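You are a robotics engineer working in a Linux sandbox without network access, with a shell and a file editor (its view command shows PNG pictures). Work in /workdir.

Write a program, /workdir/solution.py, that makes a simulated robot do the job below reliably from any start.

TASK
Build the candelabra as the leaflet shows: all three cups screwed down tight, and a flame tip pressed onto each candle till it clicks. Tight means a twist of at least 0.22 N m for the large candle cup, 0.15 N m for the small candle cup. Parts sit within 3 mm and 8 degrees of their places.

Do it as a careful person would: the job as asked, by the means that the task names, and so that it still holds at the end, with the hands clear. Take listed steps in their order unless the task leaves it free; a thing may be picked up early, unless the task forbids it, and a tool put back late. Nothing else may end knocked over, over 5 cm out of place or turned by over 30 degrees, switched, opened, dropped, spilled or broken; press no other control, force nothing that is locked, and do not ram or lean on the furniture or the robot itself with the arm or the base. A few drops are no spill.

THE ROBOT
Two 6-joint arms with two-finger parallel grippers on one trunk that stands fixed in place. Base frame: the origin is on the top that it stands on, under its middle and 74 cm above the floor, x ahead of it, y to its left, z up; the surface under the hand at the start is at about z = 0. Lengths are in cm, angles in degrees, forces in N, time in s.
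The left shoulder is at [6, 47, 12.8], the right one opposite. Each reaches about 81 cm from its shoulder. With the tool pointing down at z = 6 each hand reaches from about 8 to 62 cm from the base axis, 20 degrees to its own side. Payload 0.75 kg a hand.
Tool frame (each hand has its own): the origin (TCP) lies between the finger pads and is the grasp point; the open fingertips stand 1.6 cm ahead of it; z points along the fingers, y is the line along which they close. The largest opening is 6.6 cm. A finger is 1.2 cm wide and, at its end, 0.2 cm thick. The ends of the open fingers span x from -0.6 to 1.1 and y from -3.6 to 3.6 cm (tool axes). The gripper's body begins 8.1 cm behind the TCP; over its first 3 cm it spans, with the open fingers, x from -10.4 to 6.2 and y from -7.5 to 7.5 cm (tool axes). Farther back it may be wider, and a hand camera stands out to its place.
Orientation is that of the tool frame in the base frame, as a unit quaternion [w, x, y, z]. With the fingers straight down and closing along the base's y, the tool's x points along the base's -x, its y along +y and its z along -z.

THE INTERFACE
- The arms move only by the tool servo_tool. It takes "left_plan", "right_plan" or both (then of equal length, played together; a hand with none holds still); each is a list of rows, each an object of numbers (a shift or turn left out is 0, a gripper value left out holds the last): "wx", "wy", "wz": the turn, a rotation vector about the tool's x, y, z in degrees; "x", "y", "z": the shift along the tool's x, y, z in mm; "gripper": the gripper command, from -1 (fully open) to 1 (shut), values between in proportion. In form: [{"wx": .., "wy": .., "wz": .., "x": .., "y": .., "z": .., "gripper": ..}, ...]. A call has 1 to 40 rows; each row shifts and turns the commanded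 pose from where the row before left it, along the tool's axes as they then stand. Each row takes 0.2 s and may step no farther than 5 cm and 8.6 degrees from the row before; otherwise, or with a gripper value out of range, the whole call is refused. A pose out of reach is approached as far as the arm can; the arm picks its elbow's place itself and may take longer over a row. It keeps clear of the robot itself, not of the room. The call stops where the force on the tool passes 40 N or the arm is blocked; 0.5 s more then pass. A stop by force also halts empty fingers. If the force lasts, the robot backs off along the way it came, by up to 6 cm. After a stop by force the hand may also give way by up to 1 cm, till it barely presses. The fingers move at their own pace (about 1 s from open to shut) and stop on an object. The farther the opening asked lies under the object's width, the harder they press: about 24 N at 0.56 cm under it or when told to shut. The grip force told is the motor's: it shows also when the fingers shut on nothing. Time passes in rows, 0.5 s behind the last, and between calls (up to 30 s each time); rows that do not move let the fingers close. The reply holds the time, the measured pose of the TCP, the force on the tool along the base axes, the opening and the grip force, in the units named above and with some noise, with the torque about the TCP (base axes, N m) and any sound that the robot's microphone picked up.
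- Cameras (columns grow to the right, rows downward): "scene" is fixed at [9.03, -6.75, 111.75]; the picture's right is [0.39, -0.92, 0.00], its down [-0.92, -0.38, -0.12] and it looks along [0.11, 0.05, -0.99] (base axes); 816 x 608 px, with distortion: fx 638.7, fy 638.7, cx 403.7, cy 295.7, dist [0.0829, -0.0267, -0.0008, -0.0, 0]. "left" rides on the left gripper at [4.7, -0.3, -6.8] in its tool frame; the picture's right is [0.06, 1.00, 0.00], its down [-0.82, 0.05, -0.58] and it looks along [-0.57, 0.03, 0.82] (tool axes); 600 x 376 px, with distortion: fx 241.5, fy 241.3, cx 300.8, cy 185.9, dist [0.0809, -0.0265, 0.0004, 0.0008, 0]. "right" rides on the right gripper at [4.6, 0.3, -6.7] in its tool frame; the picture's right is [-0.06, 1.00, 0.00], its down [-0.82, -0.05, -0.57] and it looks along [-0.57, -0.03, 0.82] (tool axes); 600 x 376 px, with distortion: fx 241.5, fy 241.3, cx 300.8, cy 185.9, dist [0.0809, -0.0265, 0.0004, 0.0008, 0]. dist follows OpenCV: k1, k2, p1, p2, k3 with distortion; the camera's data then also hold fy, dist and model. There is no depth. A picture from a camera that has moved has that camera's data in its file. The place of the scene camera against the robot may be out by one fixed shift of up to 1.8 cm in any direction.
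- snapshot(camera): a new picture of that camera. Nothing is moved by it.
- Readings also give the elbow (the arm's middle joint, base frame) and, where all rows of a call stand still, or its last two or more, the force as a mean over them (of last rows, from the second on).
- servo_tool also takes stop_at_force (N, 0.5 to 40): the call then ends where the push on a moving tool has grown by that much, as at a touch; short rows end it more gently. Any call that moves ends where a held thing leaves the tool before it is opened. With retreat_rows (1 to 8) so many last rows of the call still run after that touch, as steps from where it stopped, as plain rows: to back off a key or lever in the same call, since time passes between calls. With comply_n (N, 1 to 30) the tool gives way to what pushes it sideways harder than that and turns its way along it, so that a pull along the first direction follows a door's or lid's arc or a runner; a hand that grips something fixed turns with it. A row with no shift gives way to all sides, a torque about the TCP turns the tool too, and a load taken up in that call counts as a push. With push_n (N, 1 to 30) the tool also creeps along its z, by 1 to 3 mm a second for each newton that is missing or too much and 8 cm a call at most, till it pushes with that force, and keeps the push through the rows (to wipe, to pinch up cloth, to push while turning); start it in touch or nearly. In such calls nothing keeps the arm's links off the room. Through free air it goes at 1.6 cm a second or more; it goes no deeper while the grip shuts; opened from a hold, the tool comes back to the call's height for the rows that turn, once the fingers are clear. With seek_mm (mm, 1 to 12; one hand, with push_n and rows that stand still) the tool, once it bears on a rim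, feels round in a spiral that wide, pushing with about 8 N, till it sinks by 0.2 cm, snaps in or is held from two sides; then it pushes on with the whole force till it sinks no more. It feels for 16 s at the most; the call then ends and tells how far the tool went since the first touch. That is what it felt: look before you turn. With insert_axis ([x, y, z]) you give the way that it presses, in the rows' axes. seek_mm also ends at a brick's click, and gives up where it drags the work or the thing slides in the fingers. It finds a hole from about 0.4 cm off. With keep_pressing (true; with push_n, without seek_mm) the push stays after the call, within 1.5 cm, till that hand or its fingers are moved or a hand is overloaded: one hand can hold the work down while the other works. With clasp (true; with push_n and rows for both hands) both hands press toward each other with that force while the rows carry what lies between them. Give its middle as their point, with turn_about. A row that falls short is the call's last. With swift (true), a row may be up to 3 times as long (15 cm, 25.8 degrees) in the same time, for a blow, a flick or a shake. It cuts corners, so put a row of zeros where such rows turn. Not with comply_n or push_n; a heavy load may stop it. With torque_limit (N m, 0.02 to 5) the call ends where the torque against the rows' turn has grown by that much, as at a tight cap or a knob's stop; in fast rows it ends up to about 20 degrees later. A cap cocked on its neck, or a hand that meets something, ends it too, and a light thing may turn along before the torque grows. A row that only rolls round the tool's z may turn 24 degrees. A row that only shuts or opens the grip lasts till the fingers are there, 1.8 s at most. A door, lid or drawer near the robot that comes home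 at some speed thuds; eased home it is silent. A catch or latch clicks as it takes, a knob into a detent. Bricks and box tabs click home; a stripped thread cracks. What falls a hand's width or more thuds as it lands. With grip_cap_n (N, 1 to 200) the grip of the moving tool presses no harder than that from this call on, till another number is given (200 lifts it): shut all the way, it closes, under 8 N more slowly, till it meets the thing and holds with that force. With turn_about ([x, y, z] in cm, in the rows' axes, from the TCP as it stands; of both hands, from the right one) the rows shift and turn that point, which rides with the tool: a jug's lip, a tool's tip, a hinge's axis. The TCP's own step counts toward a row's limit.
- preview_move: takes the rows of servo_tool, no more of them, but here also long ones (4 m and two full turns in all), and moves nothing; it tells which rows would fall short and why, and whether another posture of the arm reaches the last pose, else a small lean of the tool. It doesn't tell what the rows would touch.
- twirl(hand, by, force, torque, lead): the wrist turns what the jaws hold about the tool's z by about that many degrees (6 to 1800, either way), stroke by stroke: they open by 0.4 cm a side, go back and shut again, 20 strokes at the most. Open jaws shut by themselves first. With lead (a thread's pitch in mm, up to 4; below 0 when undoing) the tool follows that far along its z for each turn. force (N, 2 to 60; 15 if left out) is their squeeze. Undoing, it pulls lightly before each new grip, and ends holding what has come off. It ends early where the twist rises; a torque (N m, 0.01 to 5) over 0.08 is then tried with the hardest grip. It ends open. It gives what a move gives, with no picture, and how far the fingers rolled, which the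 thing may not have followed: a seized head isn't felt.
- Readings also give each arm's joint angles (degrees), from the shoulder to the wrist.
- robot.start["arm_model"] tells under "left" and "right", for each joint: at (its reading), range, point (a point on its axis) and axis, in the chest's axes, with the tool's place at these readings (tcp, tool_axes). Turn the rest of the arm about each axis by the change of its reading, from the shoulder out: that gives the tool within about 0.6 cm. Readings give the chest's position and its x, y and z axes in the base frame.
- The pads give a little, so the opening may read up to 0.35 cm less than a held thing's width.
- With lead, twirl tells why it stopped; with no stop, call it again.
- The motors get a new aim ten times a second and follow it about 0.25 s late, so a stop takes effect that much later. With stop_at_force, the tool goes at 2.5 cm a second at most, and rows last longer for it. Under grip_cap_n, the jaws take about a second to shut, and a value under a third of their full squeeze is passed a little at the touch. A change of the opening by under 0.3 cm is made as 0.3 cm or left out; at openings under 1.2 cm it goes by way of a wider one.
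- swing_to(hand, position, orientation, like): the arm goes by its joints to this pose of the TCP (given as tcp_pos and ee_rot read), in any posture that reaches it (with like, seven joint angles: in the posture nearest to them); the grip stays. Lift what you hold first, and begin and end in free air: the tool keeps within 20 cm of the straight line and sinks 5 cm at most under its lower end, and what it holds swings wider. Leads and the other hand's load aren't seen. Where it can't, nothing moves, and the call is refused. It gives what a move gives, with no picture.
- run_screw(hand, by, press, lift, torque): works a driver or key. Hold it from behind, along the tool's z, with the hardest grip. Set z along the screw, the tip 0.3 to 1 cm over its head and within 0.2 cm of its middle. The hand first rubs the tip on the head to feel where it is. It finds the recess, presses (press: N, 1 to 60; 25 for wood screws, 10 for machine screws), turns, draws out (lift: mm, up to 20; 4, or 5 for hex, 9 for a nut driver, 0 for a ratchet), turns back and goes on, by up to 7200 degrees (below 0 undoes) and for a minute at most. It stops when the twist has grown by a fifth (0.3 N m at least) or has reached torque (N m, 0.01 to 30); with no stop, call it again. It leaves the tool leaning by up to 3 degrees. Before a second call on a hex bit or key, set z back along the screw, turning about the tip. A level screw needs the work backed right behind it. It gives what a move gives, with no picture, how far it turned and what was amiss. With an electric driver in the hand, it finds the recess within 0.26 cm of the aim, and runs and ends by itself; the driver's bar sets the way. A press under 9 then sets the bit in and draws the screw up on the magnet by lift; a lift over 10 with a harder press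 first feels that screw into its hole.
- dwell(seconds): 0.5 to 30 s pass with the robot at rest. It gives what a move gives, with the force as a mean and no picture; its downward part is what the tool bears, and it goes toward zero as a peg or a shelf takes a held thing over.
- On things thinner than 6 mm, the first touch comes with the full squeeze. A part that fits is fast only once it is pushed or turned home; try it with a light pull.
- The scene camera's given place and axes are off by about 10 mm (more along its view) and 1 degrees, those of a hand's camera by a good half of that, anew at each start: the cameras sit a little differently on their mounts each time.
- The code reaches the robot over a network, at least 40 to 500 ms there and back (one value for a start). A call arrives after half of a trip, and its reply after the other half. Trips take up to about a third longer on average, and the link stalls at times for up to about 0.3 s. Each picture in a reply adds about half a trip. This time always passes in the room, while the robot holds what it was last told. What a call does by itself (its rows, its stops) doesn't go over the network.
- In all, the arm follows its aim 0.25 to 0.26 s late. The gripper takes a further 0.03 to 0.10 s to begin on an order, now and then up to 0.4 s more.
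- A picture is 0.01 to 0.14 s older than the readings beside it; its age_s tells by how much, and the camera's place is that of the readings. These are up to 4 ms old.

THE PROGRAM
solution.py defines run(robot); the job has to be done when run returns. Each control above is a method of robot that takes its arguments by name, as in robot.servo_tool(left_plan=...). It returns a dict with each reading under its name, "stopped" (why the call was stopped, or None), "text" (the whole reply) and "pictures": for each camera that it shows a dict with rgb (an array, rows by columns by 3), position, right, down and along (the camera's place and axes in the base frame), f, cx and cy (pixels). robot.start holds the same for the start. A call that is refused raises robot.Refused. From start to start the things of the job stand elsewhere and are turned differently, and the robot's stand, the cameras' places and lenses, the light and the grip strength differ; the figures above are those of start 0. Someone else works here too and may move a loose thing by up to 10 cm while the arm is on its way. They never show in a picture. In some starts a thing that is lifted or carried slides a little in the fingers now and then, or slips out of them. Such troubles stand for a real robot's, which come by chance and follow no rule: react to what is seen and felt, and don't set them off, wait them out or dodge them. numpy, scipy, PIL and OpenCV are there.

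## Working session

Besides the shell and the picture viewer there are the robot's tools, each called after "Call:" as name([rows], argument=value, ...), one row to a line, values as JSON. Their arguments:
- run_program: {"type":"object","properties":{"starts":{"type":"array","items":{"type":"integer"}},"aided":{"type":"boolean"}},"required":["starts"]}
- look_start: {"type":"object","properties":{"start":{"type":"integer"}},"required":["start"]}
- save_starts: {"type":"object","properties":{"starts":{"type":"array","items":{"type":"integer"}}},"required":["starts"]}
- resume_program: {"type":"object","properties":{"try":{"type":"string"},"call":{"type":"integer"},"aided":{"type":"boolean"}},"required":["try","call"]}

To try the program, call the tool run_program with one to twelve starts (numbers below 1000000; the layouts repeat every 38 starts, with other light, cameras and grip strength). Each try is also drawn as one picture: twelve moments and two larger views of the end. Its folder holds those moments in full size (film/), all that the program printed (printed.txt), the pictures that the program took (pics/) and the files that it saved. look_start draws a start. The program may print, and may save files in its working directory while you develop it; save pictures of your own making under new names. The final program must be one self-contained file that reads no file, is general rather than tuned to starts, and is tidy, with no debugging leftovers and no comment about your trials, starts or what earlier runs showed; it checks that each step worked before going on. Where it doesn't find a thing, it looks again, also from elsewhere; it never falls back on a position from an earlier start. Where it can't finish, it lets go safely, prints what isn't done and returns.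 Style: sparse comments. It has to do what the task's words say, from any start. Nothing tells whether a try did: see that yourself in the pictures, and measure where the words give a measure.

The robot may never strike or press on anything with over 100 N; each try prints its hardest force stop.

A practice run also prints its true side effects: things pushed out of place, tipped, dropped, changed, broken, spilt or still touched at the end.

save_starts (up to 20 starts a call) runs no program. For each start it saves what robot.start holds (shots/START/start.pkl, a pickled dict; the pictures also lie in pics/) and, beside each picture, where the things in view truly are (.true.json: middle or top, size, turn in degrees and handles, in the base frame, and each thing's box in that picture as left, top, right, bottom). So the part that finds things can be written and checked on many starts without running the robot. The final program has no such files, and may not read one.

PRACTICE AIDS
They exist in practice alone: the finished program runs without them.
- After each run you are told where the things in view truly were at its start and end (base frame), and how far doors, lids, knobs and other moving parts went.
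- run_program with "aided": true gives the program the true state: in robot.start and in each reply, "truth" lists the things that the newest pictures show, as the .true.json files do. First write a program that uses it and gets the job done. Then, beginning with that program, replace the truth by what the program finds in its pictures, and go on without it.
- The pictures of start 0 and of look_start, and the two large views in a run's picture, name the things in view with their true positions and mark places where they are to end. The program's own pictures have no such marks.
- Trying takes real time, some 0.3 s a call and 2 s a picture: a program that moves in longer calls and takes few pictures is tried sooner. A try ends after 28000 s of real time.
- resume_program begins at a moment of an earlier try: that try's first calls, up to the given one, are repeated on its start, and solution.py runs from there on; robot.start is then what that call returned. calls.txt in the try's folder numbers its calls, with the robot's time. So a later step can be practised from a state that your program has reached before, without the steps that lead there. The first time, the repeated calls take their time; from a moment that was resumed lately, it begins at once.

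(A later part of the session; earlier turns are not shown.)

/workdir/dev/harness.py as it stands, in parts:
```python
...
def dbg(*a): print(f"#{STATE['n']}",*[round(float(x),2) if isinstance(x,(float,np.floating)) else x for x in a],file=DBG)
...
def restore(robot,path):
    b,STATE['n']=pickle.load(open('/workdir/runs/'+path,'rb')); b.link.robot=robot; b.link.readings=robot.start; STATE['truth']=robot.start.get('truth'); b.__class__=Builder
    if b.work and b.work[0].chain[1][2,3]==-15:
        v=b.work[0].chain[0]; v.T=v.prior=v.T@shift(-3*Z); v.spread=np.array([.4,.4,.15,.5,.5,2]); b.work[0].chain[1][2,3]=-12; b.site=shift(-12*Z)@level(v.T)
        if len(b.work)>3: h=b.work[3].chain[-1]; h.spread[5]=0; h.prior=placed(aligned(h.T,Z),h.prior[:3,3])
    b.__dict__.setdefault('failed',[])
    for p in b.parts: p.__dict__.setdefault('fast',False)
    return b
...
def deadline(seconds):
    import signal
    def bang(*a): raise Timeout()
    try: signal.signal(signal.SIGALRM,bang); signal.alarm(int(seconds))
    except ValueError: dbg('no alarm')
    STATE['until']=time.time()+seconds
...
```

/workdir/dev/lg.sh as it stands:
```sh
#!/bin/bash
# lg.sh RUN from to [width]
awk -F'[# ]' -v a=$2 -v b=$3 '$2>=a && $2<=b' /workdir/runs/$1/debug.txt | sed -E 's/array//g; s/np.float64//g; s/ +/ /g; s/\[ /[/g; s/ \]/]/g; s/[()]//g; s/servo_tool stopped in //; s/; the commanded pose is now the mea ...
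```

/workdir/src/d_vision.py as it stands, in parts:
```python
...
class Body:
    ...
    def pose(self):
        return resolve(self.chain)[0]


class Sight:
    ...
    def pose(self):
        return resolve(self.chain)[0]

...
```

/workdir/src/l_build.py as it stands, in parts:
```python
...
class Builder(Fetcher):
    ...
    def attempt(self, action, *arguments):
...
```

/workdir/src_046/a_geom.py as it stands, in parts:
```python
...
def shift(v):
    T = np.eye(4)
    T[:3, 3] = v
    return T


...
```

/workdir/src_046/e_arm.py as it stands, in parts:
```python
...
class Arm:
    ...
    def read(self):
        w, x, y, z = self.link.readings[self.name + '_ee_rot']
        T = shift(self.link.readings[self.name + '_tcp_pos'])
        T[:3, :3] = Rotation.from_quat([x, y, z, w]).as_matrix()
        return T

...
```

```bash
cd /workdir; dev/lg.sh 047_start93 0 9999 260 | grep -v " c [-0-9]"; tail -12 runs/047_start93/debug.txt
```

```text
#1391 PLAN flame [37.64 18.8 3.7] left True cost 2.44 tilt 35.0 fall 0.0 [14.95 -11.15 23.6] [-54. 30. 91. 26. 80. -129.] [-79. 23. 59. -6. 64. 0.]
#1395 resight flame 0.8 [37.7 18.87 3.7] tilt 0.02 []
#1399 resight flame 0.8 [37.72 18.86 3.7] tilt 0.02 []
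#1406 reached -0.22 [0.06, -0.09, 0.23], [-0.34, -0.13, 0.12]
#1413 hold flame [0.76 0.77 0.73 0.78 0.15 0.76 0.76] open 1.36 [-0.07 0.02 0.06 -0.08 0.09 0.06]
#1416 hold flame [0.86 0.86 0.73 0.2 0.25 0.82 0.81] open 1.36 [-0.01 -0. 0.03 0.14 0.03 -0.1]
#1423 hold flame [0.85 0.84 0.84 0.81 0.19 0.8 0.81] open 1.36 [0.01 -0.01 -0.01 0.33 0.17 -0.23]
#1423 gauge f0 h0 sc59 sc79 c64 uc0 sp3 lc64 v0 a0 sp76 c38 a0 b0 c61 lp83 foot [-0.05 0.19 0.25 -0.07 0.34 0.26] held [0.85, 0.85] [-0.01 0. 0. -0.13 0.21 0.09] doubt [0.52 1.4 0.5]
#1437 gauge f79 h70 sc49 sc74 c64 uc60 sp68 lc62 v38 a39 sp55 c69 a50 b0 c72 lp73 foot [-0.06 0.01 0.34 0.11 0.25 0.27] held [0.79, 0.77] [0.03 -0. -0.06 -0.1 -0.02 0.07] doubt [0.38 1.16 0.33]
#1437 gauge f76 h72 sc51 sc75 c63 uc59 sp69 lc62 v38 a39 sp39 c67 a50 b0 c71 lp72 foot [0.01 0.02 0.35 0.16 0.13 0.2] held [0.8, 0.77] [-0. 0. 0.01 -0.07 -0.05 0.05] doubt [0.38 1.15 0.33]
#1437 EXP model [-0.42 -1.4 3.74] seen-model [-1.06 0.87 -0.46] hold part [-0.52 0.13 0.27] angle [0.28 0.98 -1.01] watch 98.13
#1452 braced right 3.28 [48. 5. 141. 98. 26. -88.] tilt 45.0 err [-0.28 -0.2 -0.35] [-1.15 0.33 0.48] [-1.9, -2.2, 7.3] [[22.8, -9.9, 9.9], -164.0, 0]
#1453 hold flame [0.72 0.64 0.65 0.71 0.63 0.71 0.71] open 1.36 [-0.01 0.01 0.01 -0.26 0.05 0.18]
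#1460 hold flame [0.56 0.55 0.55 0.56 0.1 0.52 0.51] open 1.36 [0.02 -0. -0. -0.13 0.04 0.1]
#1460 gauge f0 h0 sc64 sc73 c66 uc0 sp25 lc63 v0 a0 sp67 c49 a0 b0 c70 lp79 foot [0.05 0.04 0.27 -0.06 0.29 -0.54] held [0.79, 0.55] [-0.02 0. 0.02 0.04 0.04 -0.03] doubt [0.49 1.42 0.45]
#1474 entered 0.05 [] [[22.8, -9.9, 9.9], -164.0, 0]
#1475 STOP row 2 left hand: it sank and bears again, or is held from two sides
#1475 SOUND heard snap
#1475 REPLY stopped in row 2 left hand: it sank and bears again, or is held from two sides {'time': 2573.5, 'the left tool went since the first touch': [0.03, -0.31, -0.61], 'heard': 'snap', 'stopped in row 2 left hand': 'it sank and bears again, or is held fr
#1475 entered 0.67 [] [[22.8, -9.9, 9.9], -164.0, 0]
#1486 Traceback most recent call last:
#1486 Traceback (most recent call last):
  File "solution.py", line 24, in run
    build(b,len(b.work))
    ~~~~~^^^^^^^^^^^^^^^
  File "/workdir/dev/harness.py", line 92, in build
    checkpoint(b,str(n))
    ~~~~~~~~~~^^^^^^^^^^
  File "/workdir/dev/harness.py", line 68, in checkpoint
    pickle.dump((b,STATE['n']),open(f'ck_{name}.pkl','wb')); link.robot=r; link.readings=rd; dbg('CHECKPOINT',name,'cpu',time.process_time(),'t',rd['time'],time.strftime('%H:%M'),'MB',resource.getrusage(0).ru_maxrss//1024)
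    ~~~~~~~~~~~^^^^^^^^^^^^^^^^^^^^^^^^^^^^^^^^^^^^^^^^^^^^
_pickle.PicklingError: Can't pickle <class '<run_path>.Exp'>: import of module '<run_path>' failed
```

```bash
cd /workdir; cat > dev/exp_flame2.py <<'E'
import sys,os; sys.path.insert(0,'/workdir/dev')
from harness import *
import harness
OFFS=[(.3,0),(0,.3),(-.3,0)]
class Exp(Builder):
    def sight_seat(self,arm,host,mouth):
        ray=super().sight_seat(arm,host,mouth); o=OFFS[len(self.work)-16]
        if not self.__dict__.get('tried')==len(self.work):
            self.tried=len(self.work); arm.hold=inv(arm.pose)@shift(-o[0]*ray-o[1]*np.cross(Z,ray))@arm.pose@arm.hold; dbg('EXP offset',o,ray)
        return ray
def run(robot):
    STATE.update(creep=('flame',),dump=(),keep=False); deadline(1200)
    try:
        b=restore(robot,open('/workdir/dev/ck.txt').read().strip()); b.__class__=Exp
        for n in (16,17,18): b.attempt(b.fit,n)
    except (Exception,Timeout): dbg(traceback.format_exc()); print('crashed')
E
cp dev/exp_flame2.py solution.py
```

```text
(no output)
```

Call:
resume_program(try="046_start93", call=1391, aided=true)

```text
start 93: the program ran to its end; ended at 2865 s after 226 calls; force stops 0; side effects: none; picture: runs/048_start93/film.png
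truly, at the start (base frame, cm): candelabra foot middle [14.1, -0.2, 9.9], turned -85.0 degrees; vase column middle [26.5, 23.5, 2.4], turned 114.0 degrees; column bead middle [43.1, -47.4, 1.0], turned -156.0 degrees; arm hub middle [15.7, 13.8, 1.4], turned -122.0 degrees; upper column middle [19.4, -36.9, 2.8], turned -56.0 degrees; large drip pan middle [31.7, -28.6, 2.6], turned -87.0 degrees; candle arm middle [16.0, 25.6, 0.7], turned 53.0 degrees; small drip pan middle [32.1, -37.1, 2.6], turned -87.0 degrees; candle arm middle [34.3, 3.7, 0.7], turned 106.0 degrees; small drip pan middle [31.3, -20.1, 2.6], turned -87.0 degrees; battery candle middle [45.4, -1.4, 3.4], turned 9.0 degrees; battery candle middle [39.9, -12.2, 3.4], turned 117.0 degrees; battery candle middle [12.3, -35.5, 3.4], turned 108.0 degrees; large candle cup middle [18.4, 42.5, 1.7], turned 32.0 degrees; small candle cup middle [46.5, -23.0, 1.7], turned 12.0 degrees; small candle cup middle [14.2, -26.4, 1.7], turned -43.0 degrees
truly, at the end (base frame, cm): candelabra foot middle [22.9, -9.6, 9.9], turned -164.0 degrees; vase column middle [22.9, -9.6, 5.4], turned 9.0 degrees; column bead middle [22.9, -9.6, 8.8], turned 154.0 degrees; arm hub middle [22.9, -9.6, 11.2], turned 8.0 degrees; upper column middle [22.9, -9.6, 15.4], turned 96.0 degrees; large drip pan middle [22.9, -9.6, 18.7], turned 87.0 degrees; candle arm middle [27.9, -9.0, 13.5], turned 8.0 degrees; small drip pan middle [14.9, -10.8, 15.8], turned -156.0 degrees; candle arm middle [17.8, -10.3, 13.5], turned -172.0 degrees; small drip pan middle [30.8, -8.5, 15.8], turned -21.0 degrees; battery candle middle [30.9, -8.5, 20.7], turned 54.0 degrees; battery candle middle [14.8, -10.7, 20.7], turned 64.0 degrees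; battery candle middle [22.9, -9.6, 23.6], turned -43.0 degrees; large candle cup middle [22.9, -9.6, 20.3], turned 87.0 degrees; small candle cup middle [30.9, -8.6, 17.4], turned -89.0 degrees; small candle cup middle [14.8, -10.7, 17.4], turned -18.0 degrees
```

```bash
cd /workdir; dev/lg.sh 048_start93 0 9999 170 | grep -E "EXP|entered|SOUND|REPLY|TROUBLE|PLAN|Trace"
```

```text
#1391 PLAN flame [37.64 18.8 3.7] left True cost 2.44 tilt 35.0 fall 0.0 [14.95 -11.15 23.6] [-54. 30. 91. 26. 80. -129.] [-79. 23. 59. -6. 64. 0.]
#1434 EXP offset 0.3, 0 [0.29 -0.96 -0.]
#1447 entered -0.02 [[35.2, 32.8, 3.7], -83.0, 0] [[22.8, -9.9, 9.9], -164.0, 0]
#1448 REPLY None {'time': 2536.5, 'the left tool went since the first touch': [0.18, 0.21, -0.42]}
#1448 entered 0.44 [[35.2, 32.8, 3.7], -83.0, 0] [[22.8, -9.9, 9.9], -164.0, 0]
#1449 REPLY None {'time': 2538.8}
#1449 entered 8 [[35.2, 32.8, 3.7], -83.0, 0] [[22.8, -9.9, 9.9], -164.0, 0]
#1450 REPLY None {'time': 2540.9}
#1450 entered 14 [[35.2, 32.8, 3.7], -83.0, 0] [[22.8, -9.9, 9.9], -164.0, 0]
#1451 SOUND heard snap
#1451 REPLY None {'time': 2543.0, 'heard': 'snap'}
#1451 entered 20 [[35.2, 32.8, 3.7], -83.0, 0] [[22.8, -9.9, 9.9], -164.0, 0]
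#1462 PLAN flame [36.66 25.77 3.7] left True cost 2.71 tilt 45.0 fall 0.0 [31.3 -8.68 23.54] [-56. 19. 114. 42. 69. -131.] [-63. 20. 67. -9. 49. 2.]
#1503 EXP offset 0, 0.3 [0.35 -0.93 -0.]
#1515 entered -0.11 [[35.2, 33.1, 3.7], -83.0, 0] [[22.8, -9.8, 9.9], -164.0, 0]
#1516 SOUND heard snap
#1516 REPLY stopped in row 2 left hand: it sank and bears again, or is held from two sides {'time': 2670.6, 'the left tool went since the first touch': [0.24, -0.48, -0.5
#1516 entered 0.62 [[35.2, 33.1, 3.7], -83.0, 0] [[22.8, -9.8, 9.9], -164.0, 0]
#1525 PLAN flame [35.77 32.79 3.7] left True cost 2.61 tilt 45.0 fall 0.0 [23.13 -9.57 26.64] [-50. 10. 129. 47. 63. -134.] [-71. 16. 68. -5. 52. -2.]
#1565 EXP offset -0.3, 0 [0.27 -0.96 -0.]
#1579 entered -0.08 [[22.6, -9.3, 28.5], 158.0, 1] [[22.9, -9.7, 9.9], -164.0, 0]
#1580 REPLY None {'time': 2792.7, 'the left tool went since the first touch': [-0.1, -0.08, -0.02]}
#1580 entered -0.08 [[22.4, -9.4, 28.5], 158.0, 5] [[22.9, -9.7, 9.9], -164.0, 0]
#1607 entered -0.05 [[22.8, -9.8, 28.5], 159.0, 2] [[22.9, -9.6, 9.9], -164.0, 0]
#1608 SOUND heard snap
#1608 REPLY stopped in row 2 left hand: it sank and bears again, or is held from two sides {'time': 2844.5, 'the left tool went since the first touch': [0.4, -0.57, -0.63
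#1608 entered 0.55 [[23.2, -10.4, 27.9], 157.0, 7] [[22.9, -9.6, 9.9], -164.0, 0]
```

```bash
cd /workdir; for r in 92 95 98 101 102 105 106; do echo == $r; grep -E "TROUBLE|SOUND" runs/046_start$r/debug.txt | grep -v snap| grep -v "large cup slipped" | cut -c1-110; done; dev/lg.sh 046_start98 640 1030 200 | grep -v -E " c [-0-9]|gauge|hold|peg|entered"
```

```text
== 92
== 95
#767 TROUBLE the small pan is not where it was | resight < take < fetch < bring < fit < attempt
#777 TROUBLE the small pan is not where it was | resight < take < fetch < bring < fit < attempt
== 98
#783 TROUBLE the left hand lost its load | play < push < creep < lift < fetch < bring < fit < attempt
#1011 TROUBLE the arm does not come within reach | fetch < bring < fit < attempt
== 101
== 102
#51 TROUBLE the arm met something on its way | travel < <genexpr> < <genexpr> < go < take < put_aside < prepar
#464 TROUBLE the large pan is not where it was | resight < take < fetch < bring < fit < attempt
#478 TROUBLE the large pan is not where it was | resight < take < fetch < bring < fit < attempt
#522 TROUBLE the large pan is not where it was | resight < set_down < fetch < bring < fit < attempt
== 105
#52 TROUBLE the foot is not where it was | resight < take < fetch < prepare < attempt
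#364 TROUBLE the large pan is not where it was | resight < take < fetch < bring < fit < attempt
#717 TROUBLE the left hand lost its load | play < travel < <genexpr> < <genexpr> < go < set_down < fetch < bri
#972 TROUBLE the arm does not come within reach | fetch < bring < fit < attempt
#1200 TROUBLE the arm does not come within reach | fetch < bring < fit < attempt
#1317 TROUBLE the arm is not where it was | resight < set_down < fetch < bring < fit < attempt
== 106
#937 TROUBLE the small pan is not where it was | resight < take < fetch < bring < fit < attempt
#950 TROUBLE the small pan is not where it was | resight < take < fetch < bring < fit < attempt
#642 resight arm 0.7 [29.64 7.29 0.74] tilt 91.78 [[29.5, 7.2, 0.7], -7.0, 90]
#649 reached -0.1 [-0.02, -0.08, 0.09], [-0.24, 0.15, -0.02]
#715 stuck 0.44 [-0.5, -3.8, 4.9]
#716 down -0.24
#725 CONFIRM arm 0.73 [-0.03 -0.02 -0.05 -1.25 1.38 0.89] [28.09 -9.06 13.6] [[27.9, -9.0, 13.5], -1.0, 1] [[22.9, -8.9, 9.9], -4.0, 0]
#726 CHECKPOINT 7 cpu 101.6 t 973.0 15:15 MB 259
#726 PLAN arm [44.63 2.68 1.53] left False cost 1.51 tilt 55.0 fall 0.0 [25.99 10.29 0.24] [-52. 44. 66. 14. 46. -23.] [-61. 24. 102. -29. 59. 112.]
#729 resight arm 0.75 [44.62 2.74 1.5] tilt 27.93 [[44.2, 2.8, 1.5], -31.0, 29]
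#733 resight arm 0.58 [44.64 2.74 1.51] tilt 28.54 [[44.2, 2.8, 1.5], -31.0, 29]
#740 reached -0.04 [-0.12, 0.07, -0.03], [0.08, 0.01, 0.15]
#763 resight arm 0.73 [21.71 7.82 1.51] tilt 30.42 [[21.8, 8.0, 1.5], -150.0, 29]
#763 PLAN arm [21.71 7.82 1.59] left False cost 1.56 tilt 55.0 fall 0.0 [25.99 10.29 0.24] [-62. 23. 102. -28. 57. 110.] [-61. 24. 102. -29. 59. 112.]
#766 resight arm 0.71 [21.65 7.78 1.56] tilt 30.87 [[21.8, 8.0, 1.5], -150.0, 29]
#770 resight arm 0.65 [21.7 7.84 1.6] tilt 31.6 [[21.8, 8.0, 1.5], -150.0, 29]
#777 reached -0.16 [0.06, -0.04, 0.16], [0.04, 0.13, 0.06]
#783 STOP row 4 left hand: the held thing left the tool
#783 TROUBLE the left hand lost its load | play < push < creep < lift < fetch < bring < fit < attempt
#790 FOUND ['arm', [22.23, 8.2 , 1.55], 29.5036676516794, [[22.3, 8.4, 1.5], -153.0, 29]] missing []
#790 PLAN arm [22.23 8.2 1.55] left False cost 1.51 tilt 55.0 fall 0.0 [28.6 7.99 0.24] [-61. 24. 101. -28. 59. 114.] [-60. 30. 91. -21. 75. 134.]
#792 resight arm 0.74 [22.24 8.28 1.52] tilt 28.38 [[22.3, 8.4, 1.5], -153.0, 29]
#796 resight arm 0.72 [22.3 8.29 1.52] tilt 29.15 [[22.3, 8.4, 1.5], -153.0, 29]
#803 reached -0.16 [0.08, -0.09, 0.16], [-0.11, -0.09, -0.03]
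#826 resight arm 0.49 [23.57 8.06 1.52] tilt 36.34 [[24.0, 8.0, 1.5], 179.0, 29]
#826 PLAN arm [23.57 8.06 1.78] left False cost 1.5 tilt 55.0 fall 0.0 [28.6 7.99 0.24] [-63. 27. 95. -16. 69. 130.] [-60. 30. 91. -21. 75. 134.]
#829 resight arm 0.76 [23.84 8.05 1.77] tilt 35.93 [[24.0, 8.0, 1.5], 179.0, 29]
#833 resight arm 0.7 [23.87 8.03 1.76] tilt 35.03 [[24.0, 8.0, 1.5], 179.0, 29]
#840 reached -0.2 [0.14, -0.1 , 0.16], [-0.55, -0.12, 0.23]
#863 resight arm 0.62 [24.23 8.08 1.93] tilt 42.49 [[24.6, 8.0, 1.5], 179.0, 29]
#863 PLAN arm [24.23 8.08 1.96] left False cost 1.57 tilt 55.0 fall 0.0 [28.6 7.99 0.24] [-64. 24. 98. -11. 63. 127.] [-60. 30. 91. -21. 75. 134.]
#866 resight arm 0.63 [24.3 8.01 1.95] tilt 42.21 [[24.6, 8.0, 1.5], 179.0, 29]
#870 resight arm 0.56 [24.3 8.02 1.95] tilt 41.92 [[24.6, 8.0, 1.5], 179.0, 29]
#877 reached -0.24 [0.15, -0.16, 0.22], [-0.41, -0.3 , -0.12]
#900 resight arm 0.56 [24.19 7.98 1.69] tilt 40.38 [[24.6, 8.0, 1.5], 177.0, 29]
#900 PLAN arm [24.19 7.98 1.9] left False cost 1.54 tilt 55.0 fall 0.0 [28.6 7.99 0.24] [-64. 26. 96. -12. 66. 130.] [-60. 30. 91. -21. 75. 134.]
#903 resight arm 0.66 [24.37 7.98 1.89] tilt 40.0 [[24.6, 8.0, 1.5], 177.0, 29]
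#907 resight arm 0.66 [24.41 8. 1.89] tilt 39.8 [[24.6, 8.0, 1.5], 177.0, 29]
#914 reached -0.11 [0.1 , -0.07, 0.09], [0.09, 0.23, 0.06]
#937 resight arm 0.47 [23.65 7.88 1.28] tilt 38.54 [[24.4, 7.9, 1.5], 177.0, 29]
#937 PLAN arm [23.65 7.88 1.85] left False cost 1.51 tilt 55.0 fall 0.0 [28.6 7.99 0.24] [-64. 27. 95. -13. 68. 130.] [-60. 30. 91. -21. 75. 134.]
#940 resight arm 0.68 [24.32 7.87 1.84] tilt 37.38 [[24.4, 7.9, 1.5], 177.0, 29]
#944 resight arm 0.7 [24.25 7.86 1.81] tilt 37.09 [[24.4, 7.9, 1.5], 177.0, 29]
#951 reached -0.32 [0.09, -0.08, 0.31], [-0.34, -0.03, -0.22]
#974 resight arm 0.47 [24. 8.06 1.5] tilt 37.12 [[24.5, 8.1, 1.5], 179.0, 29]
#974 PLAN arm [24. 8.06 1.81] left False cost 1.5 tilt 55.0 fall 0.0 [28.6 7.99 0.24] [-63. 27. 95. -15. 68. 130.] [-60. 30. 91. -21. 75. 134.]
#977 resight arm 0.66 [24.24 8.07 1.79] tilt 36.78 [[24.5, 8.1, 1.5], 179.0, 29]
#981 resight arm 0.67 [24.26 8.06 1.79] tilt 36.19 [[24.5, 8.1, 1.5], 179.0, 29]
#988 reached -0.16 [0.16, -0.08, 0.11], [-0.07, 0.06, 0.12]
#1011 resight arm 0.76 [24.37 8.03 1.58] tilt 31.57 [[24.5, 8.0, 1.5], 179.0, 29]
#1011 TROUBLE the arm does not come within reach | fetch < bring < fit < attempt
#1018 FOUND [] missing []
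#1018 PLAN arm [24.46 7.9 1.55] right True cost 8.58 tilt 0.0 fall 0.0 [21.26 -8.97 10.21] [85. 49. 57. -30. 75. 4.] [77. 7. 94. 1. 79. -11.]
#1022 resight arm 0.77 [24.67 7.91 1.54] tilt 28.67 [[24.5, 8.0, 1.5], 179.0, 29]
#1026 resight arm 0.82 [24.65 7.92 1.52] tilt 28.47 [[24.5, 8.0, 1.5], 179.0, 29]
```

```bash
cd /workdir; dev/lg.sh 046_start105 900 1340 200 | grep -v -E " c [-0-9]|gauge|hold|peg|entered"; dev/lg.sh 046_start97 50 110 220;  dev/lg.sh 046_start102 45 110 220
```

```text
#901 resight arm 0.77 [29.98 5.92 1.58] tilt 29.72 [[30.0, 6.1, 1.5], -150.0, 29]
#905 resight arm 0.79 [30. 5.94 1.56] tilt 29.55 [[30.0, 6.1, 1.5], -150.0, 29]
#912 reached -0.15 [0.08, 0.05, 0.13], [0.01, -0.23, 0.02]
#935 resight arm 0.77 [29.99 5.91 1.49] tilt 29.27 [[30.1, 6.1, 1.5], -150.0, 29]
#935 PLAN arm [29.99 5.91 1.55] left False cost 1.52 tilt 55.0 fall 0.0 [33.99 8.29 0.24] [-54. 33. 85. -25. 68. 109.] [-53. 34. 84. -26. 69. 108.]
#938 resight arm 0.72 [30.06 5.94 1.53] tilt 28.16 [[30.1, 6.1, 1.5], -150.0, 29]
#942 resight arm 0.74 [30.1 5.97 1.51] tilt 28.71 [[30.1, 6.1, 1.5], -150.0, 29]
#949 reached -0.12 [0.13, 0.11, 0.06], [0.19, -0.02, 0.17]
#972 resight arm 0.53 [29.51 5.7 1.35] tilt 35.62 [[30.0, 6.1, 1.5], -150.0, 29]
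#972 TROUBLE the arm does not come within reach | fetch < bring < fit < attempt
#979 FOUND [] missing []
#979 PLAN arm [30.05 5.82 1.55] left False cost 1.51 tilt 55.0 fall 0.0 [33.99 8.29 0.24] [-54. 34. 84. -25. 69. 107.] [-53. 34. 84. -26. 69. 108.]
#981 resight arm 0.74 [29.95 5.93 1.52] tilt 28.51 [[30.0, 6.1, 1.5], -150.0, 29]
#985 resight arm 0.77 [29.99 5.97 1.52] tilt 29.17 [[30.0, 6.1, 1.5], -150.0, 29]
#992 reached -0.13 [0.08, -0. , 0.12], [-0.07, -0.16, 0.16]
#1015 resight arm 0.66 [30.02 6.01 1.55] tilt 29.98 [[30.1, 6.2, 1.5], -150.0, 29]
#1015 PLAN arm [30.02 6.01 1.57] left False cost 1.52 tilt 55.0 fall 0.0 [33.99 8.29 0.24] [-54. 33. 85. -24. 68. 108.] [-53. 34. 84. -26. 69. 108.]
#1018 resight arm 0.71 [30.03 6.02 1.55] tilt 28.78 [[30.1, 6.2, 1.5], -150.0, 29]
#1022 resight arm 0.75 [30.09 6.04 1.53] tilt 28.64 [[30.1, 6.2, 1.5], -150.0, 29]
#1029 reached -0.2 [0.06, -0.08, 0.22], [-0.04, 0.02, 0.01]
#1052 resight arm 0.51 [29.74 5.71 1.6] tilt 35.94 [[30.0, 6.0, 1.5], -150.0, 29]
#1052 PLAN arm [29.74 5.71 1.77] left False cost 1.53 tilt 55.0 fall 0.0 [33.99 8.29 0.24] [-57. 33. 85. -18. 66. 103.] [-53. 34. 84. -26. 69. 108.]
#1055 resight arm 0.68 [29.93 5.84 1.77] tilt 35.44 [[30.0, 6.0, 1.5], -150.0, 29]
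#1059 resight arm 0.66 [29.96 5.87 1.75] tilt 34.78 [[30.0, 6.0, 1.5], -150.0, 29]
#1066 reached -0.11 [0.05, -0.06, 0.12], [-0.4 , -0.08, 0.01]
#1089 resight arm 0.79 [30.05 5.9 1.4] tilt 28.89 [[30.1, 6.0, 1.5], -150.0, 29]
#1089 PLAN arm [30.05 5.9 1.53] left False cost 1.52 tilt 55.0 fall 0.0 [33.99 8.29 0.24] [-53. 34. 85. -25. 68. 109.] [-53. 34. 84. -26. 69. 108.]
#1092 resight arm 0.75 [29.97 5.85 1.51] tilt 28.76 [[30.1, 6.0, 1.5], -150.0, 29]
#1096 resight arm 0.77 [30.09 5.9 1.53] tilt 29.09 [[30.1, 6.0, 1.5], -150.0, 29]
#1103 reached -0.38 [0.15, 0.13, 0.33], [-0.16, 0.06, -0.03]
#1126 resight arm 0.73 [30.05 6.02 1.51] tilt 29.82 [[30.1, 6.2, 1.5], -150.0, 29]
#1126 PLAN arm [30.05 6.02 1.57] left False cost 1.52 tilt 55.0 fall 0.0 [33.99 8.29 0.24] [-54. 33. 85. -24. 68. 108.] [-53. 34. 84. -26. 69. 108.]
#1129 resight arm 0.72 [30.05 6. 1.55] tilt 28.85 [[30.1, 6.2, 1.5], -150.0, 29]
#1133 resight arm 0.76 [30.11 6.04 1.53] tilt 28.87 [[30.1, 6.2, 1.5], -150.0, 29]
#1140 reached -0.32 [0.21, -0.06, 0.29], [-0.03, -0.11, 0.1]
#1163 resight arm 0.54 [29.64 5.8 1.63] tilt 36.45 [[29.9, 6.1, 1.5], -150.0, 29]
#1163 PLAN arm [29.64 5.8 1.78] left False cost 1.53 tilt 55.0 fall 0.0 [33.99 8.29 0.24] [-57. 32. 85. -18. 66. 102.] [-53. 34. 84. -26. 69. 108.]
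#1166 resight arm 0.67 [29.84 5.9 1.78] tilt 36.04 [[29.9, 6.1, 1.5], -150.0, 29]
#1170 resight arm 0.68 [29.82 5.92 1.77] tilt 35.09 [[29.9, 6.1, 1.5], -150.0, 29]
#1177 reached -0.22 [0.16, -0.06, 0.2], [-0.38, 0.03, 0.16]
#1200 resight arm 0.71 [30.28 6.14 1.51] tilt 28.7 [[30.2, 6.3, 1.5], -150.0, 29]
#1200 TROUBLE the arm does not come within reach | fetch < bring < fit < attempt
#1207 FOUND [] missing []
#1207 PLAN arm [30.21 5.94 1.54] left False cost 1.51 tilt 55.0 fall 0.0 [33.99 8.29 0.24] [-53. 34. 84. -25. 69. 108.] [-53. 34. 84. -26. 69. 108.]
#1209 resight arm 0.75 [30.19 6.11 1.51] tilt 28.23 [[30.2, 6.3, 1.5], -150.0, 29]
#1213 resight arm 0.75 [30.35 6.07 1.53] tilt 28.86 [[30.2, 6.3, 1.5], -150.0, 29]
#1220 reached -0.3 [0.19, -0.1 , 0.29], [-0.35, -0.42, 0.15]
#1243 resight arm 0.45 [29.71 5.37 1.36] tilt 37.31 [[30.3, 5.8, 1.5], -150.0, 29]
#1243 PLAN arm [29.71 5.37 1.81] left False cost 1.56 tilt 55.0 fall 0.0 [33.99 8.29 0.24] [-57. 34. 82. -16. 69. 99.] [-53. 34. 84. -26. 69. 108.]
#1246 resight arm 0.69 [30.16 5.64 1.8] tilt 36.72 [[30.3, 5.8, 1.5], -150.0, 29]
#1250 resight arm 0.66 [30.19 5.67 1.8] tilt 36.37 [[30.3, 5.8, 1.5], -150.0, 29]
#1257 reached -0.09 [0.03, -0.09, 0.1], [-0.09, -0.01, 0.18]
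#1280 resight arm 0.55 [29.76 5.94 1.56] tilt 34.98 [[30.0, 6.2, 1.5], -152.0, 29]
#1280 PLAN arm [29.76 5.94 1.74] left False cost 1.52 tilt 55.0 fall 0.0 [33.99 8.29 0.24] [-56. 33. 85. -19. 67. 105.] [-53. 34. 84. -26. 69. 108.]
#1283 resight arm 0.72 [29.92 6.07 1.72] tilt 33.77 [[30.0, 6.2, 1.5], -152.0, 29]
#1287 resight arm 0.73 [29.95 6.05 1.69] tilt 32.84 [[30.0, 6.2, 1.5], -152.0, 29]
#1294 reached -0.2 [0.1 , -0.02, 0.19], [-0.11, -0.01, -0.09]
#1317 resight arm 0.26 [29.98 5.84 1.52] tilt 43.58 [[29.8, 6.9, 0.7], -110.0, 90]
#1317 TROUBLE the arm is not where it was | resight < set_down < fetch < bring < fit < attempt
#1324 FOUND ['arm', [29.84, 6.59, 0.81], 94.90440984795333, [[29.8, 6.9, 0.7], -110.0, 90]] missing []
#1324 PLAN arm [29.84 6.59 0.81] left True cost 2.36 tilt 65.0 fall 0.0 [25.64 -10.51 10.28] [-73. 22. 108. 42. 36. 94.] [-55. 32. 79. -73. 41. 93.]
#1326 resight arm 0.68 [29.93 6.73 0.77] tilt 93.5 [[29.8, 6.9, 0.7], -110.0, 90]
#1330 resight arm 0.65 [29.88 6.75 0.71] tilt 91.63 [[29.8, 6.9, 0.7], -110.0, 90]
#1337 reached 0.1 [0.01, -0.01, -0.11], [0.31, 0.27, -0.19]
#50 CHECKPOINT survey cpu 70.02 t 119.2 15:00 MB 259
#50 site [22. 8. 0.] [32.26 -1.58 0.] []
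#50 PLAN foot [32.26 -1.58 9.85] left True cost 0.74 tilt 35.0 fall 0.0 [22. 8. 0.] [-61. 17. 85. -0. 44. -2.] [-70. -7. 115. 8. 38. -16.]
#52 resight foot 0.82 [32.34 -1.62 9.85] tilt 0.06 [[32.1, -1.6, 9.9], 46.0, 0]
#56 resight foot 0.82 [32.34 -1.57 9.85] tilt 0.08 [[32.1, -1.6, 9.9], 46.0, 0]
#63 reached 0.12 [-0.03, 0.03, -0.17], [0.08, 0.31, 0.43]
#70 hold foot [0.79 0.76 0.73] open 0.74 [-0.11 0.04 -0.21 0.27 -1.24 -0.19]
#71 STOP row 5 left hand: the force on the tool passed its limit at 40 N the readings are from after the stop
#71 TROUBLE the arm met something on its way | travel < <genexpr> < <genexpr> < go < set_down < prepare < attempt
#71 PLAN foot [32.33 -1.56 9.85] left aside cost 0.31 tilt 33.77 fall 0.0 [30. 0. 0.] [-62. 17. 82. 1. 53. -4.] [-63. 13. 90. 2. 44. -5.]
#73 hold foot [0.63 0.72 0.74] open 0.74 [0.34 -0.02 0.27 -0.49 -4.57 0.32]
#85 resight foot 0.87 [29.92 0.04 9.85] tilt 0.04 [[29.7, -0.1, 9.9], 44.0, 0]
#92 FOUND [] missing []
#92 site [22. 8. 0.] [29.89 -0.08 0.] []
#92 PLAN foot [29.89 -0.08 9.85] left True cost 0.49 tilt 35.0 fall 0.0 [22. 8. 0.] [-63. 12. 91. 2. 42. -5.] [-70. -7. 115. 8. 38. -16.]
#96 resight foot 0.84 [29.9 0.05 9.84] tilt 0.12 [[29.7, -0.1, 9.9], 44.0, 0]
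#100 resight foot 0.83 [29.98 -0.03 9.85] tilt 0.04 [[29.7, -0.1, 9.9], 44.0, 0]
#107 reached -0.06 [-0.18, 0.05, -0.02], [0.09, 0.29, -0.04]
#49 bundle [0.77, 0.31]
#49 review foot 0.22 [35.27 -8.26 9.86]
#49 FOUND ['flame', [30.87, 11.65, 3.7], 0.0, [[31.8, 25.0, 3.7], -99.0, 0], 'small cup', [27.74, -41.71, 1.7], 0.0, [[27.3, -41.1, 1.7], -48.0, 0], 'bead', [21.07, -7.06, 1.], 0.0, [[19.9, -6.8, 1.0], -71.0, 0], 'flame'
#49 bundle [0.79, 0.65]
#49 review foot 0.25 [34.58 -8.67 9.83]
#49 FOUND ['arm', [49.39, -3.67, 0.75], 91.9387235727798, [[48.5, -3.5, 0.7], -47.0, 90], 'small pan', [39.86, -40.15, 2.57], 0.0, [[39.3, -39.8, 2.6], -94.0, 0]] missing []
#49 bundle [0.79, 0.67]
#49 review foot 0.25 [34.44 -8.64 9.83]
#49 FOUND [] missing []
#49 SURVEY missing [] ['arm', [53.01, 16.35, 0.69], 'arm', [49.18, -3.61, 0.73], 'foot', [34.29, -8.68, 9.85]]
#50 CHECKPOINT survey cpu 107.89 t 131.9 15:01 MB 259
#50 site [24. -12. 0.] [34.29 -8.68 0.] ['bead']
#50 PLAN bead [20.33 -6.76 1.] right aside cost 2.15 tilt 15.0 fall 0.0 [12. 6. 0.] [66. 17. 111. 14. 41. 133.] [78. 39. 73. 15. 65. 104.]
#51 STOP row 19 right hand: the force on the tool passed its limit at 40 N the readings are from after the stop
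#51 TROUBLE the arm met something on its way | travel < <genexpr> < <genexpr> < go < take < put_aside < prepare < attempt
#58 review foot 0.08 [34.47 -8.69 9.85]
#58 FOUND [] missing ['foot']
#58 FOUND [] missing ['foot']
#74 FOUND [] missing []
#74 site [24. -12. 0.] [29.1 -13.72 0.] ['bead']
#74 PLAN bead [20.34 -6.73 1.] right aside cost 2.17 tilt 15.0 fall 0.0 [12. 6. 0.] [78. 20. 107. -18. 48. -104.] [78. 39. 73. 15. 65. 104.]
#76 resight bead 0.84 [20.33 -6.8 1.] tilt 0.02 [[19.9, -6.8, 1.0], -71.0, 0]
#80 resight bead 0.88 [20.34 -6.83 1.01] tilt 0.01 [[19.9, -6.8, 1.0], -71.0, 0]
#87 reached -0.09 [-0.11, -0. , 0.07], [0.04, 0.12, -0.08]
#94 hold bead [0.83 0.8 0.76] open 3.08 [-0.15 0. -0.09 0.38 -1.05 0.1]
#97 hold bead [0.89 0.87 0.69] open 3.08 [0.01 -0. -0.04 0.07 -0.33 0.01]
#110 resight bead 0.94 [11.79 5.87 1.] tilt 0.02 [[11.3, 6.0, 1.0], 63.0, 0]
#110 PLAN foot [29.1 -13.72 9.85] right True cost 0.45 tilt 25.0 fall 0.0 [24. -12. 0.] [55. -5. 110. 3. 51. -5.] [64. -7. 112. -3. 51. 7.]
```

```bash
cd /workdir && wc -l src/*.py && cat src/k_fetch.py
```

```text
    96 src/a_geom.py
   127 src/b_shapes.py
    66 src/c_parts.py
   231 src/d_vision.py
   307 src/e_arm.py
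   115 src/f_plan.py
   334 src/g_find.py
   210 src/h_bench.py
   126 src/i_grasp.py
   172 src/j_skills.py
   174 src/k_fetch.py
   376 src/l_build.py
  2334 total
# ---------------------------------------------------------------- bringing parts within reach, and finding them again

SPOTS = corners(range(10, 46, 2), range(-40, 40, 2), [0])


def laid(kind, spot, attitudes, spins=SPINS):
    """Poses of a part on the table at a spot, in these attitudes."""
    centred = [placed(T, 0) @ shift(-CENTRES[kind]) for T in attitudes]
    return [shift(spot - Z * apply(T, CLOUDS[kind])[:, 2].min()) @ spin @ T for T in centred for spin in spins]


def resting(kind, spot):
    """The ways in which a part may be left at a spot on the table."""
    if kind == 'arm':
        return laid(kind, spot, [turn(v) for v in (90 * X, -90 * X, 28.5 * Y)], SPINS[::2])
    return laid(kind, spot, [np.eye(4)])


def footprint(site):
    """The table under the finished candelabra."""
    return apply(site, np.vstack([ring(6, 0, 1), ring(3, 0, 1), ring(2.5, 0, 1) + 8 * X, ring(2.5, 0, 1) - 8 * X, 0 * Z]))


def cheapest(choosers, pose, seat, limit=25.0):
    plan = None
    for chooser in choosers:
        plan = chooser.best(pose, seat, plan.cost if plan else limit) or plan
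    return plan


class Fetcher(Hands):
    def choosers(self, part):
        points = self.obstacles(part)
        return [Chooser(arm, part.kind, points, self.failed) for arm in self.arms]

    def free_spots(self, part, near, count):
        """Open places on the table, spread out, the best first."""
        size, taken = np.ptp(CLOUDS[part.kind][:, 0]) / 2, self.obstacles(part)
        if part.kind != 'foot':
            taken = np.vstack([taken, footprint(self.site)])
        room = cKDTree(taken[:, :2]).query(SPOTS[:, :2])[0] - size
        cost, spots = norm(SPOTS - near, axis=1) / 8 + 12 / room.clip(0.1, 8), []
        for spot in SPOTS[cost.argsort()][:(room > 2.5).sum()]:
            if all(norm(spot - other) > 6 for other in spots):
                spots.append(spot)
        return spots[:count]

    def relay(self, part, pose, choosers, seat, limit):
        """A plan that takes a part from a pose to a spot from where it can be taken to its seat."""
        best = None
        for spot in self.free_spots(part, self.site[:3, 3] * [1, 0, 0], 8):
            poses = resting(part.kind, spot)
            for group in [[T] for T in poses] if part.kind == 'arm' else [poses]:
                second = cheapest(choosers, group[0], seat, min(limit, 12))
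                opener = second and cheapest(choosers, pose, Seat(group), limit - second.cost)
                if opener:
                    best, limit = opener, opener.cost + second.cost
            if best and limit < 9:
                break
        return best

    def fetch(self, parts, seat):
        """Takes one of these parts in a hand that can bring it to the seat."""
        for _ in range(6):
            options = []
            for part in parts:
                choosers = self.choosers(part)
                plan = cheapest(choosers, part.pose, seat)
                options.append((plan.cost if plan else 28 + norm(part.centre - self.site[:3, 3]) / 99, plan, part, choosers))
            for cost, plan, part, choosers in sorted(options, key=first):
                detour = self.relay(part, part.pose, choosers, seat, cost - 3) if cost > 8 else None
                if not (plan or detour):
                    detour = self.upending(part, choosers) or self.shifting(part, choosers, seat)
                if detour or plan:
                    break
            else:
                self.make_room(part)
                continue
            note('plan', part, detour or plan, not detour)
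            self.take(detour or plan, part)
            self.lift((detour or plan).arm)
            if not detour:
                return plan
            self.set_down(detour)
            parts = [part]
        raise Trouble(f'the {part.kind} does not come within reach')

    def upending(self, part, choosers):
        """A plan that lays a part that is upside down on its side; a pan then topples upright."""
        best, lean = None, 78 if 'pan' in part.kind else 90
        for spot in self.free_spots(part, part.centre * [1, 1, 0], 6) if part.pose[2, 2] < -0.5 else []:
            seat = Seat(laid(part.kind, spot, [turn(Y * lean)]), 4, 1, (130, 135, 140), [0])
            for spin in SPINS:
                if plan := cheapest(choosers, part.pose @ spin, seat, best.cost if best else 25):
                    best, plan.grip, plan.pose = plan, spin @ plan.grip, plan.pose @ inv(spin)
        return best

    def shifting(self, part, choosers, seat):
        """A plan that moves a part, lying as it does, to where it can be got further."""
        tilts = TILTS + (90, 100, 115, 125, 140) if part.pose[2, 2] > -0.5 else (150, 165, 180)
        for spot in self.free_spots(part, np.array([28, 0, 0]), 6):
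            for T in laid(part.kind, spot, [part.pose], SPINS[::3]):
                plan = cheapest(choosers, part.pose, Seat([T], tilts=tilts))
                if plan and (T[2, 2] < -0.5 or cheapest(choosers, T, seat, 10) or self.relay(part, T, choosers, seat, 12)):
                    return plan
        return None

    def make_room(self, part):
        """Moves the nearest loose thing away from a part that the fingers cannot get round."""
        self.focus = apply(part.pose, GRIPS[part.kind].point)
        others = self.near(self.focus, GRIPS[part.kind].width / 2 + 7, part, *self.work)
        if not others:
            self.parts.remove(part)
            raise Trouble(f'neither hand can take the {part.kind} to its place')
        self.put_aside(min(others, key=lambda other: norm(other.centre - self.focus)))

    def set_down(self, plan):
        arm, part = plan.arm, plan.arm.held
        self.focus = plan.pose[:3, 3]
        self.go(arm, arm.posture(shift((3 + plan.fall) * Z) @ plan.pose @ inv(arm.hold), plan.put))
        self.check_hold(arm)
        self.lower(arm, shift(plan.fall * Z) @ plan.pose, (2.2, 1.5, 1, 0.6, 0.3, 0.1, -0.1, -0.3), 0.5, 0.25)
        part.lay(placed(plan.pose, [*(arm.pose @ arm.hold)[:2, 3], plan.pose[2, 3]]))
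        self.release(arm)
        self.resight(arm, part, False)

    def put_aside(self, part, arm=None):
        """Moves a part, from the table or from this arm's hand, to a free spot."""
        choosers = [c for c in self.choosers(part) if arm in (None, c.arm)]
        pose = arm.pose @ arm.hold if arm else part.pose
        spots = self.free_spots(part, pose[:3, 3] * [1, 1, 0], 12)
        for poses in [resting(part.kind, spot) for spot in spots] + [laid(part.kind, spot, [part.pose]) for spot in spots]:
            plan = cheapest(choosers, pose, Seat(poses, 4, 1, grips=arm and [(0, inv(arm.hold))]), 14)
            if plan:
                note('plan', part, plan, 'aside')
                if arm is None:
                    self.take(plan, part)
                    self.lift(plan.arm)
                return self.set_down(plan)
        raise Trouble(f'there is no free spot for the {part.kind}')

    def review(self, sights):
        if self.work and best_views(sights, self.work[0].centre):
            with contextlib.suppress(Trouble):
                self.locate(sights, 11)
        self.revise(sights, True)

    def search(self, kind=None):
        """Looks the table over, from where the trouble was outward, till nothing of this kind is missing."""
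        sights = []
        for arm in self.arms[::1 if self.focus[1] > 0 else -1]:
            self.rest(self.other(arm))
            arm.grip(WIDEST)
            space = self.space(arm)
            stations = [q for q in (station(arm, *view) for view in SURVEY) if space.room(q) > 2.5]
            stations.sort(key=lambda q: -self.prospect(arm.imagine(arm.frame(q))))
            for group in (stations[:3], self.lookouts(arm), stations[3:]):
                for q in group:
                    self.go(arm, q)
                    sights.append(self.look(arm))
                self.review(sights)
                if not any(kind in (None, other) for other in self.missing()):
                    return

    def lookouts(self, arm):
        """Postures that show the table round the foot, where the stations' view is blocked."""
        for point in self.work[0].pose[:3, 3] + ring(9, 1, 10) if self.work else []:
            with contextlib.suppress(Trouble):
                yield self.vantage(arm, point + ring(3.5, 0, 3), margin=6, slant=30)

    def prospect(self, view):
        """How well a view shows the table round the trouble."""
        patch = self.focus * [1, 1, 0] + np.vstack([ring(2, 0, 2), ring(8, 0, 5)])
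        return view.sees(patch).mean() / norm(view.pose[:3, 3] - patch.mean(0))
```

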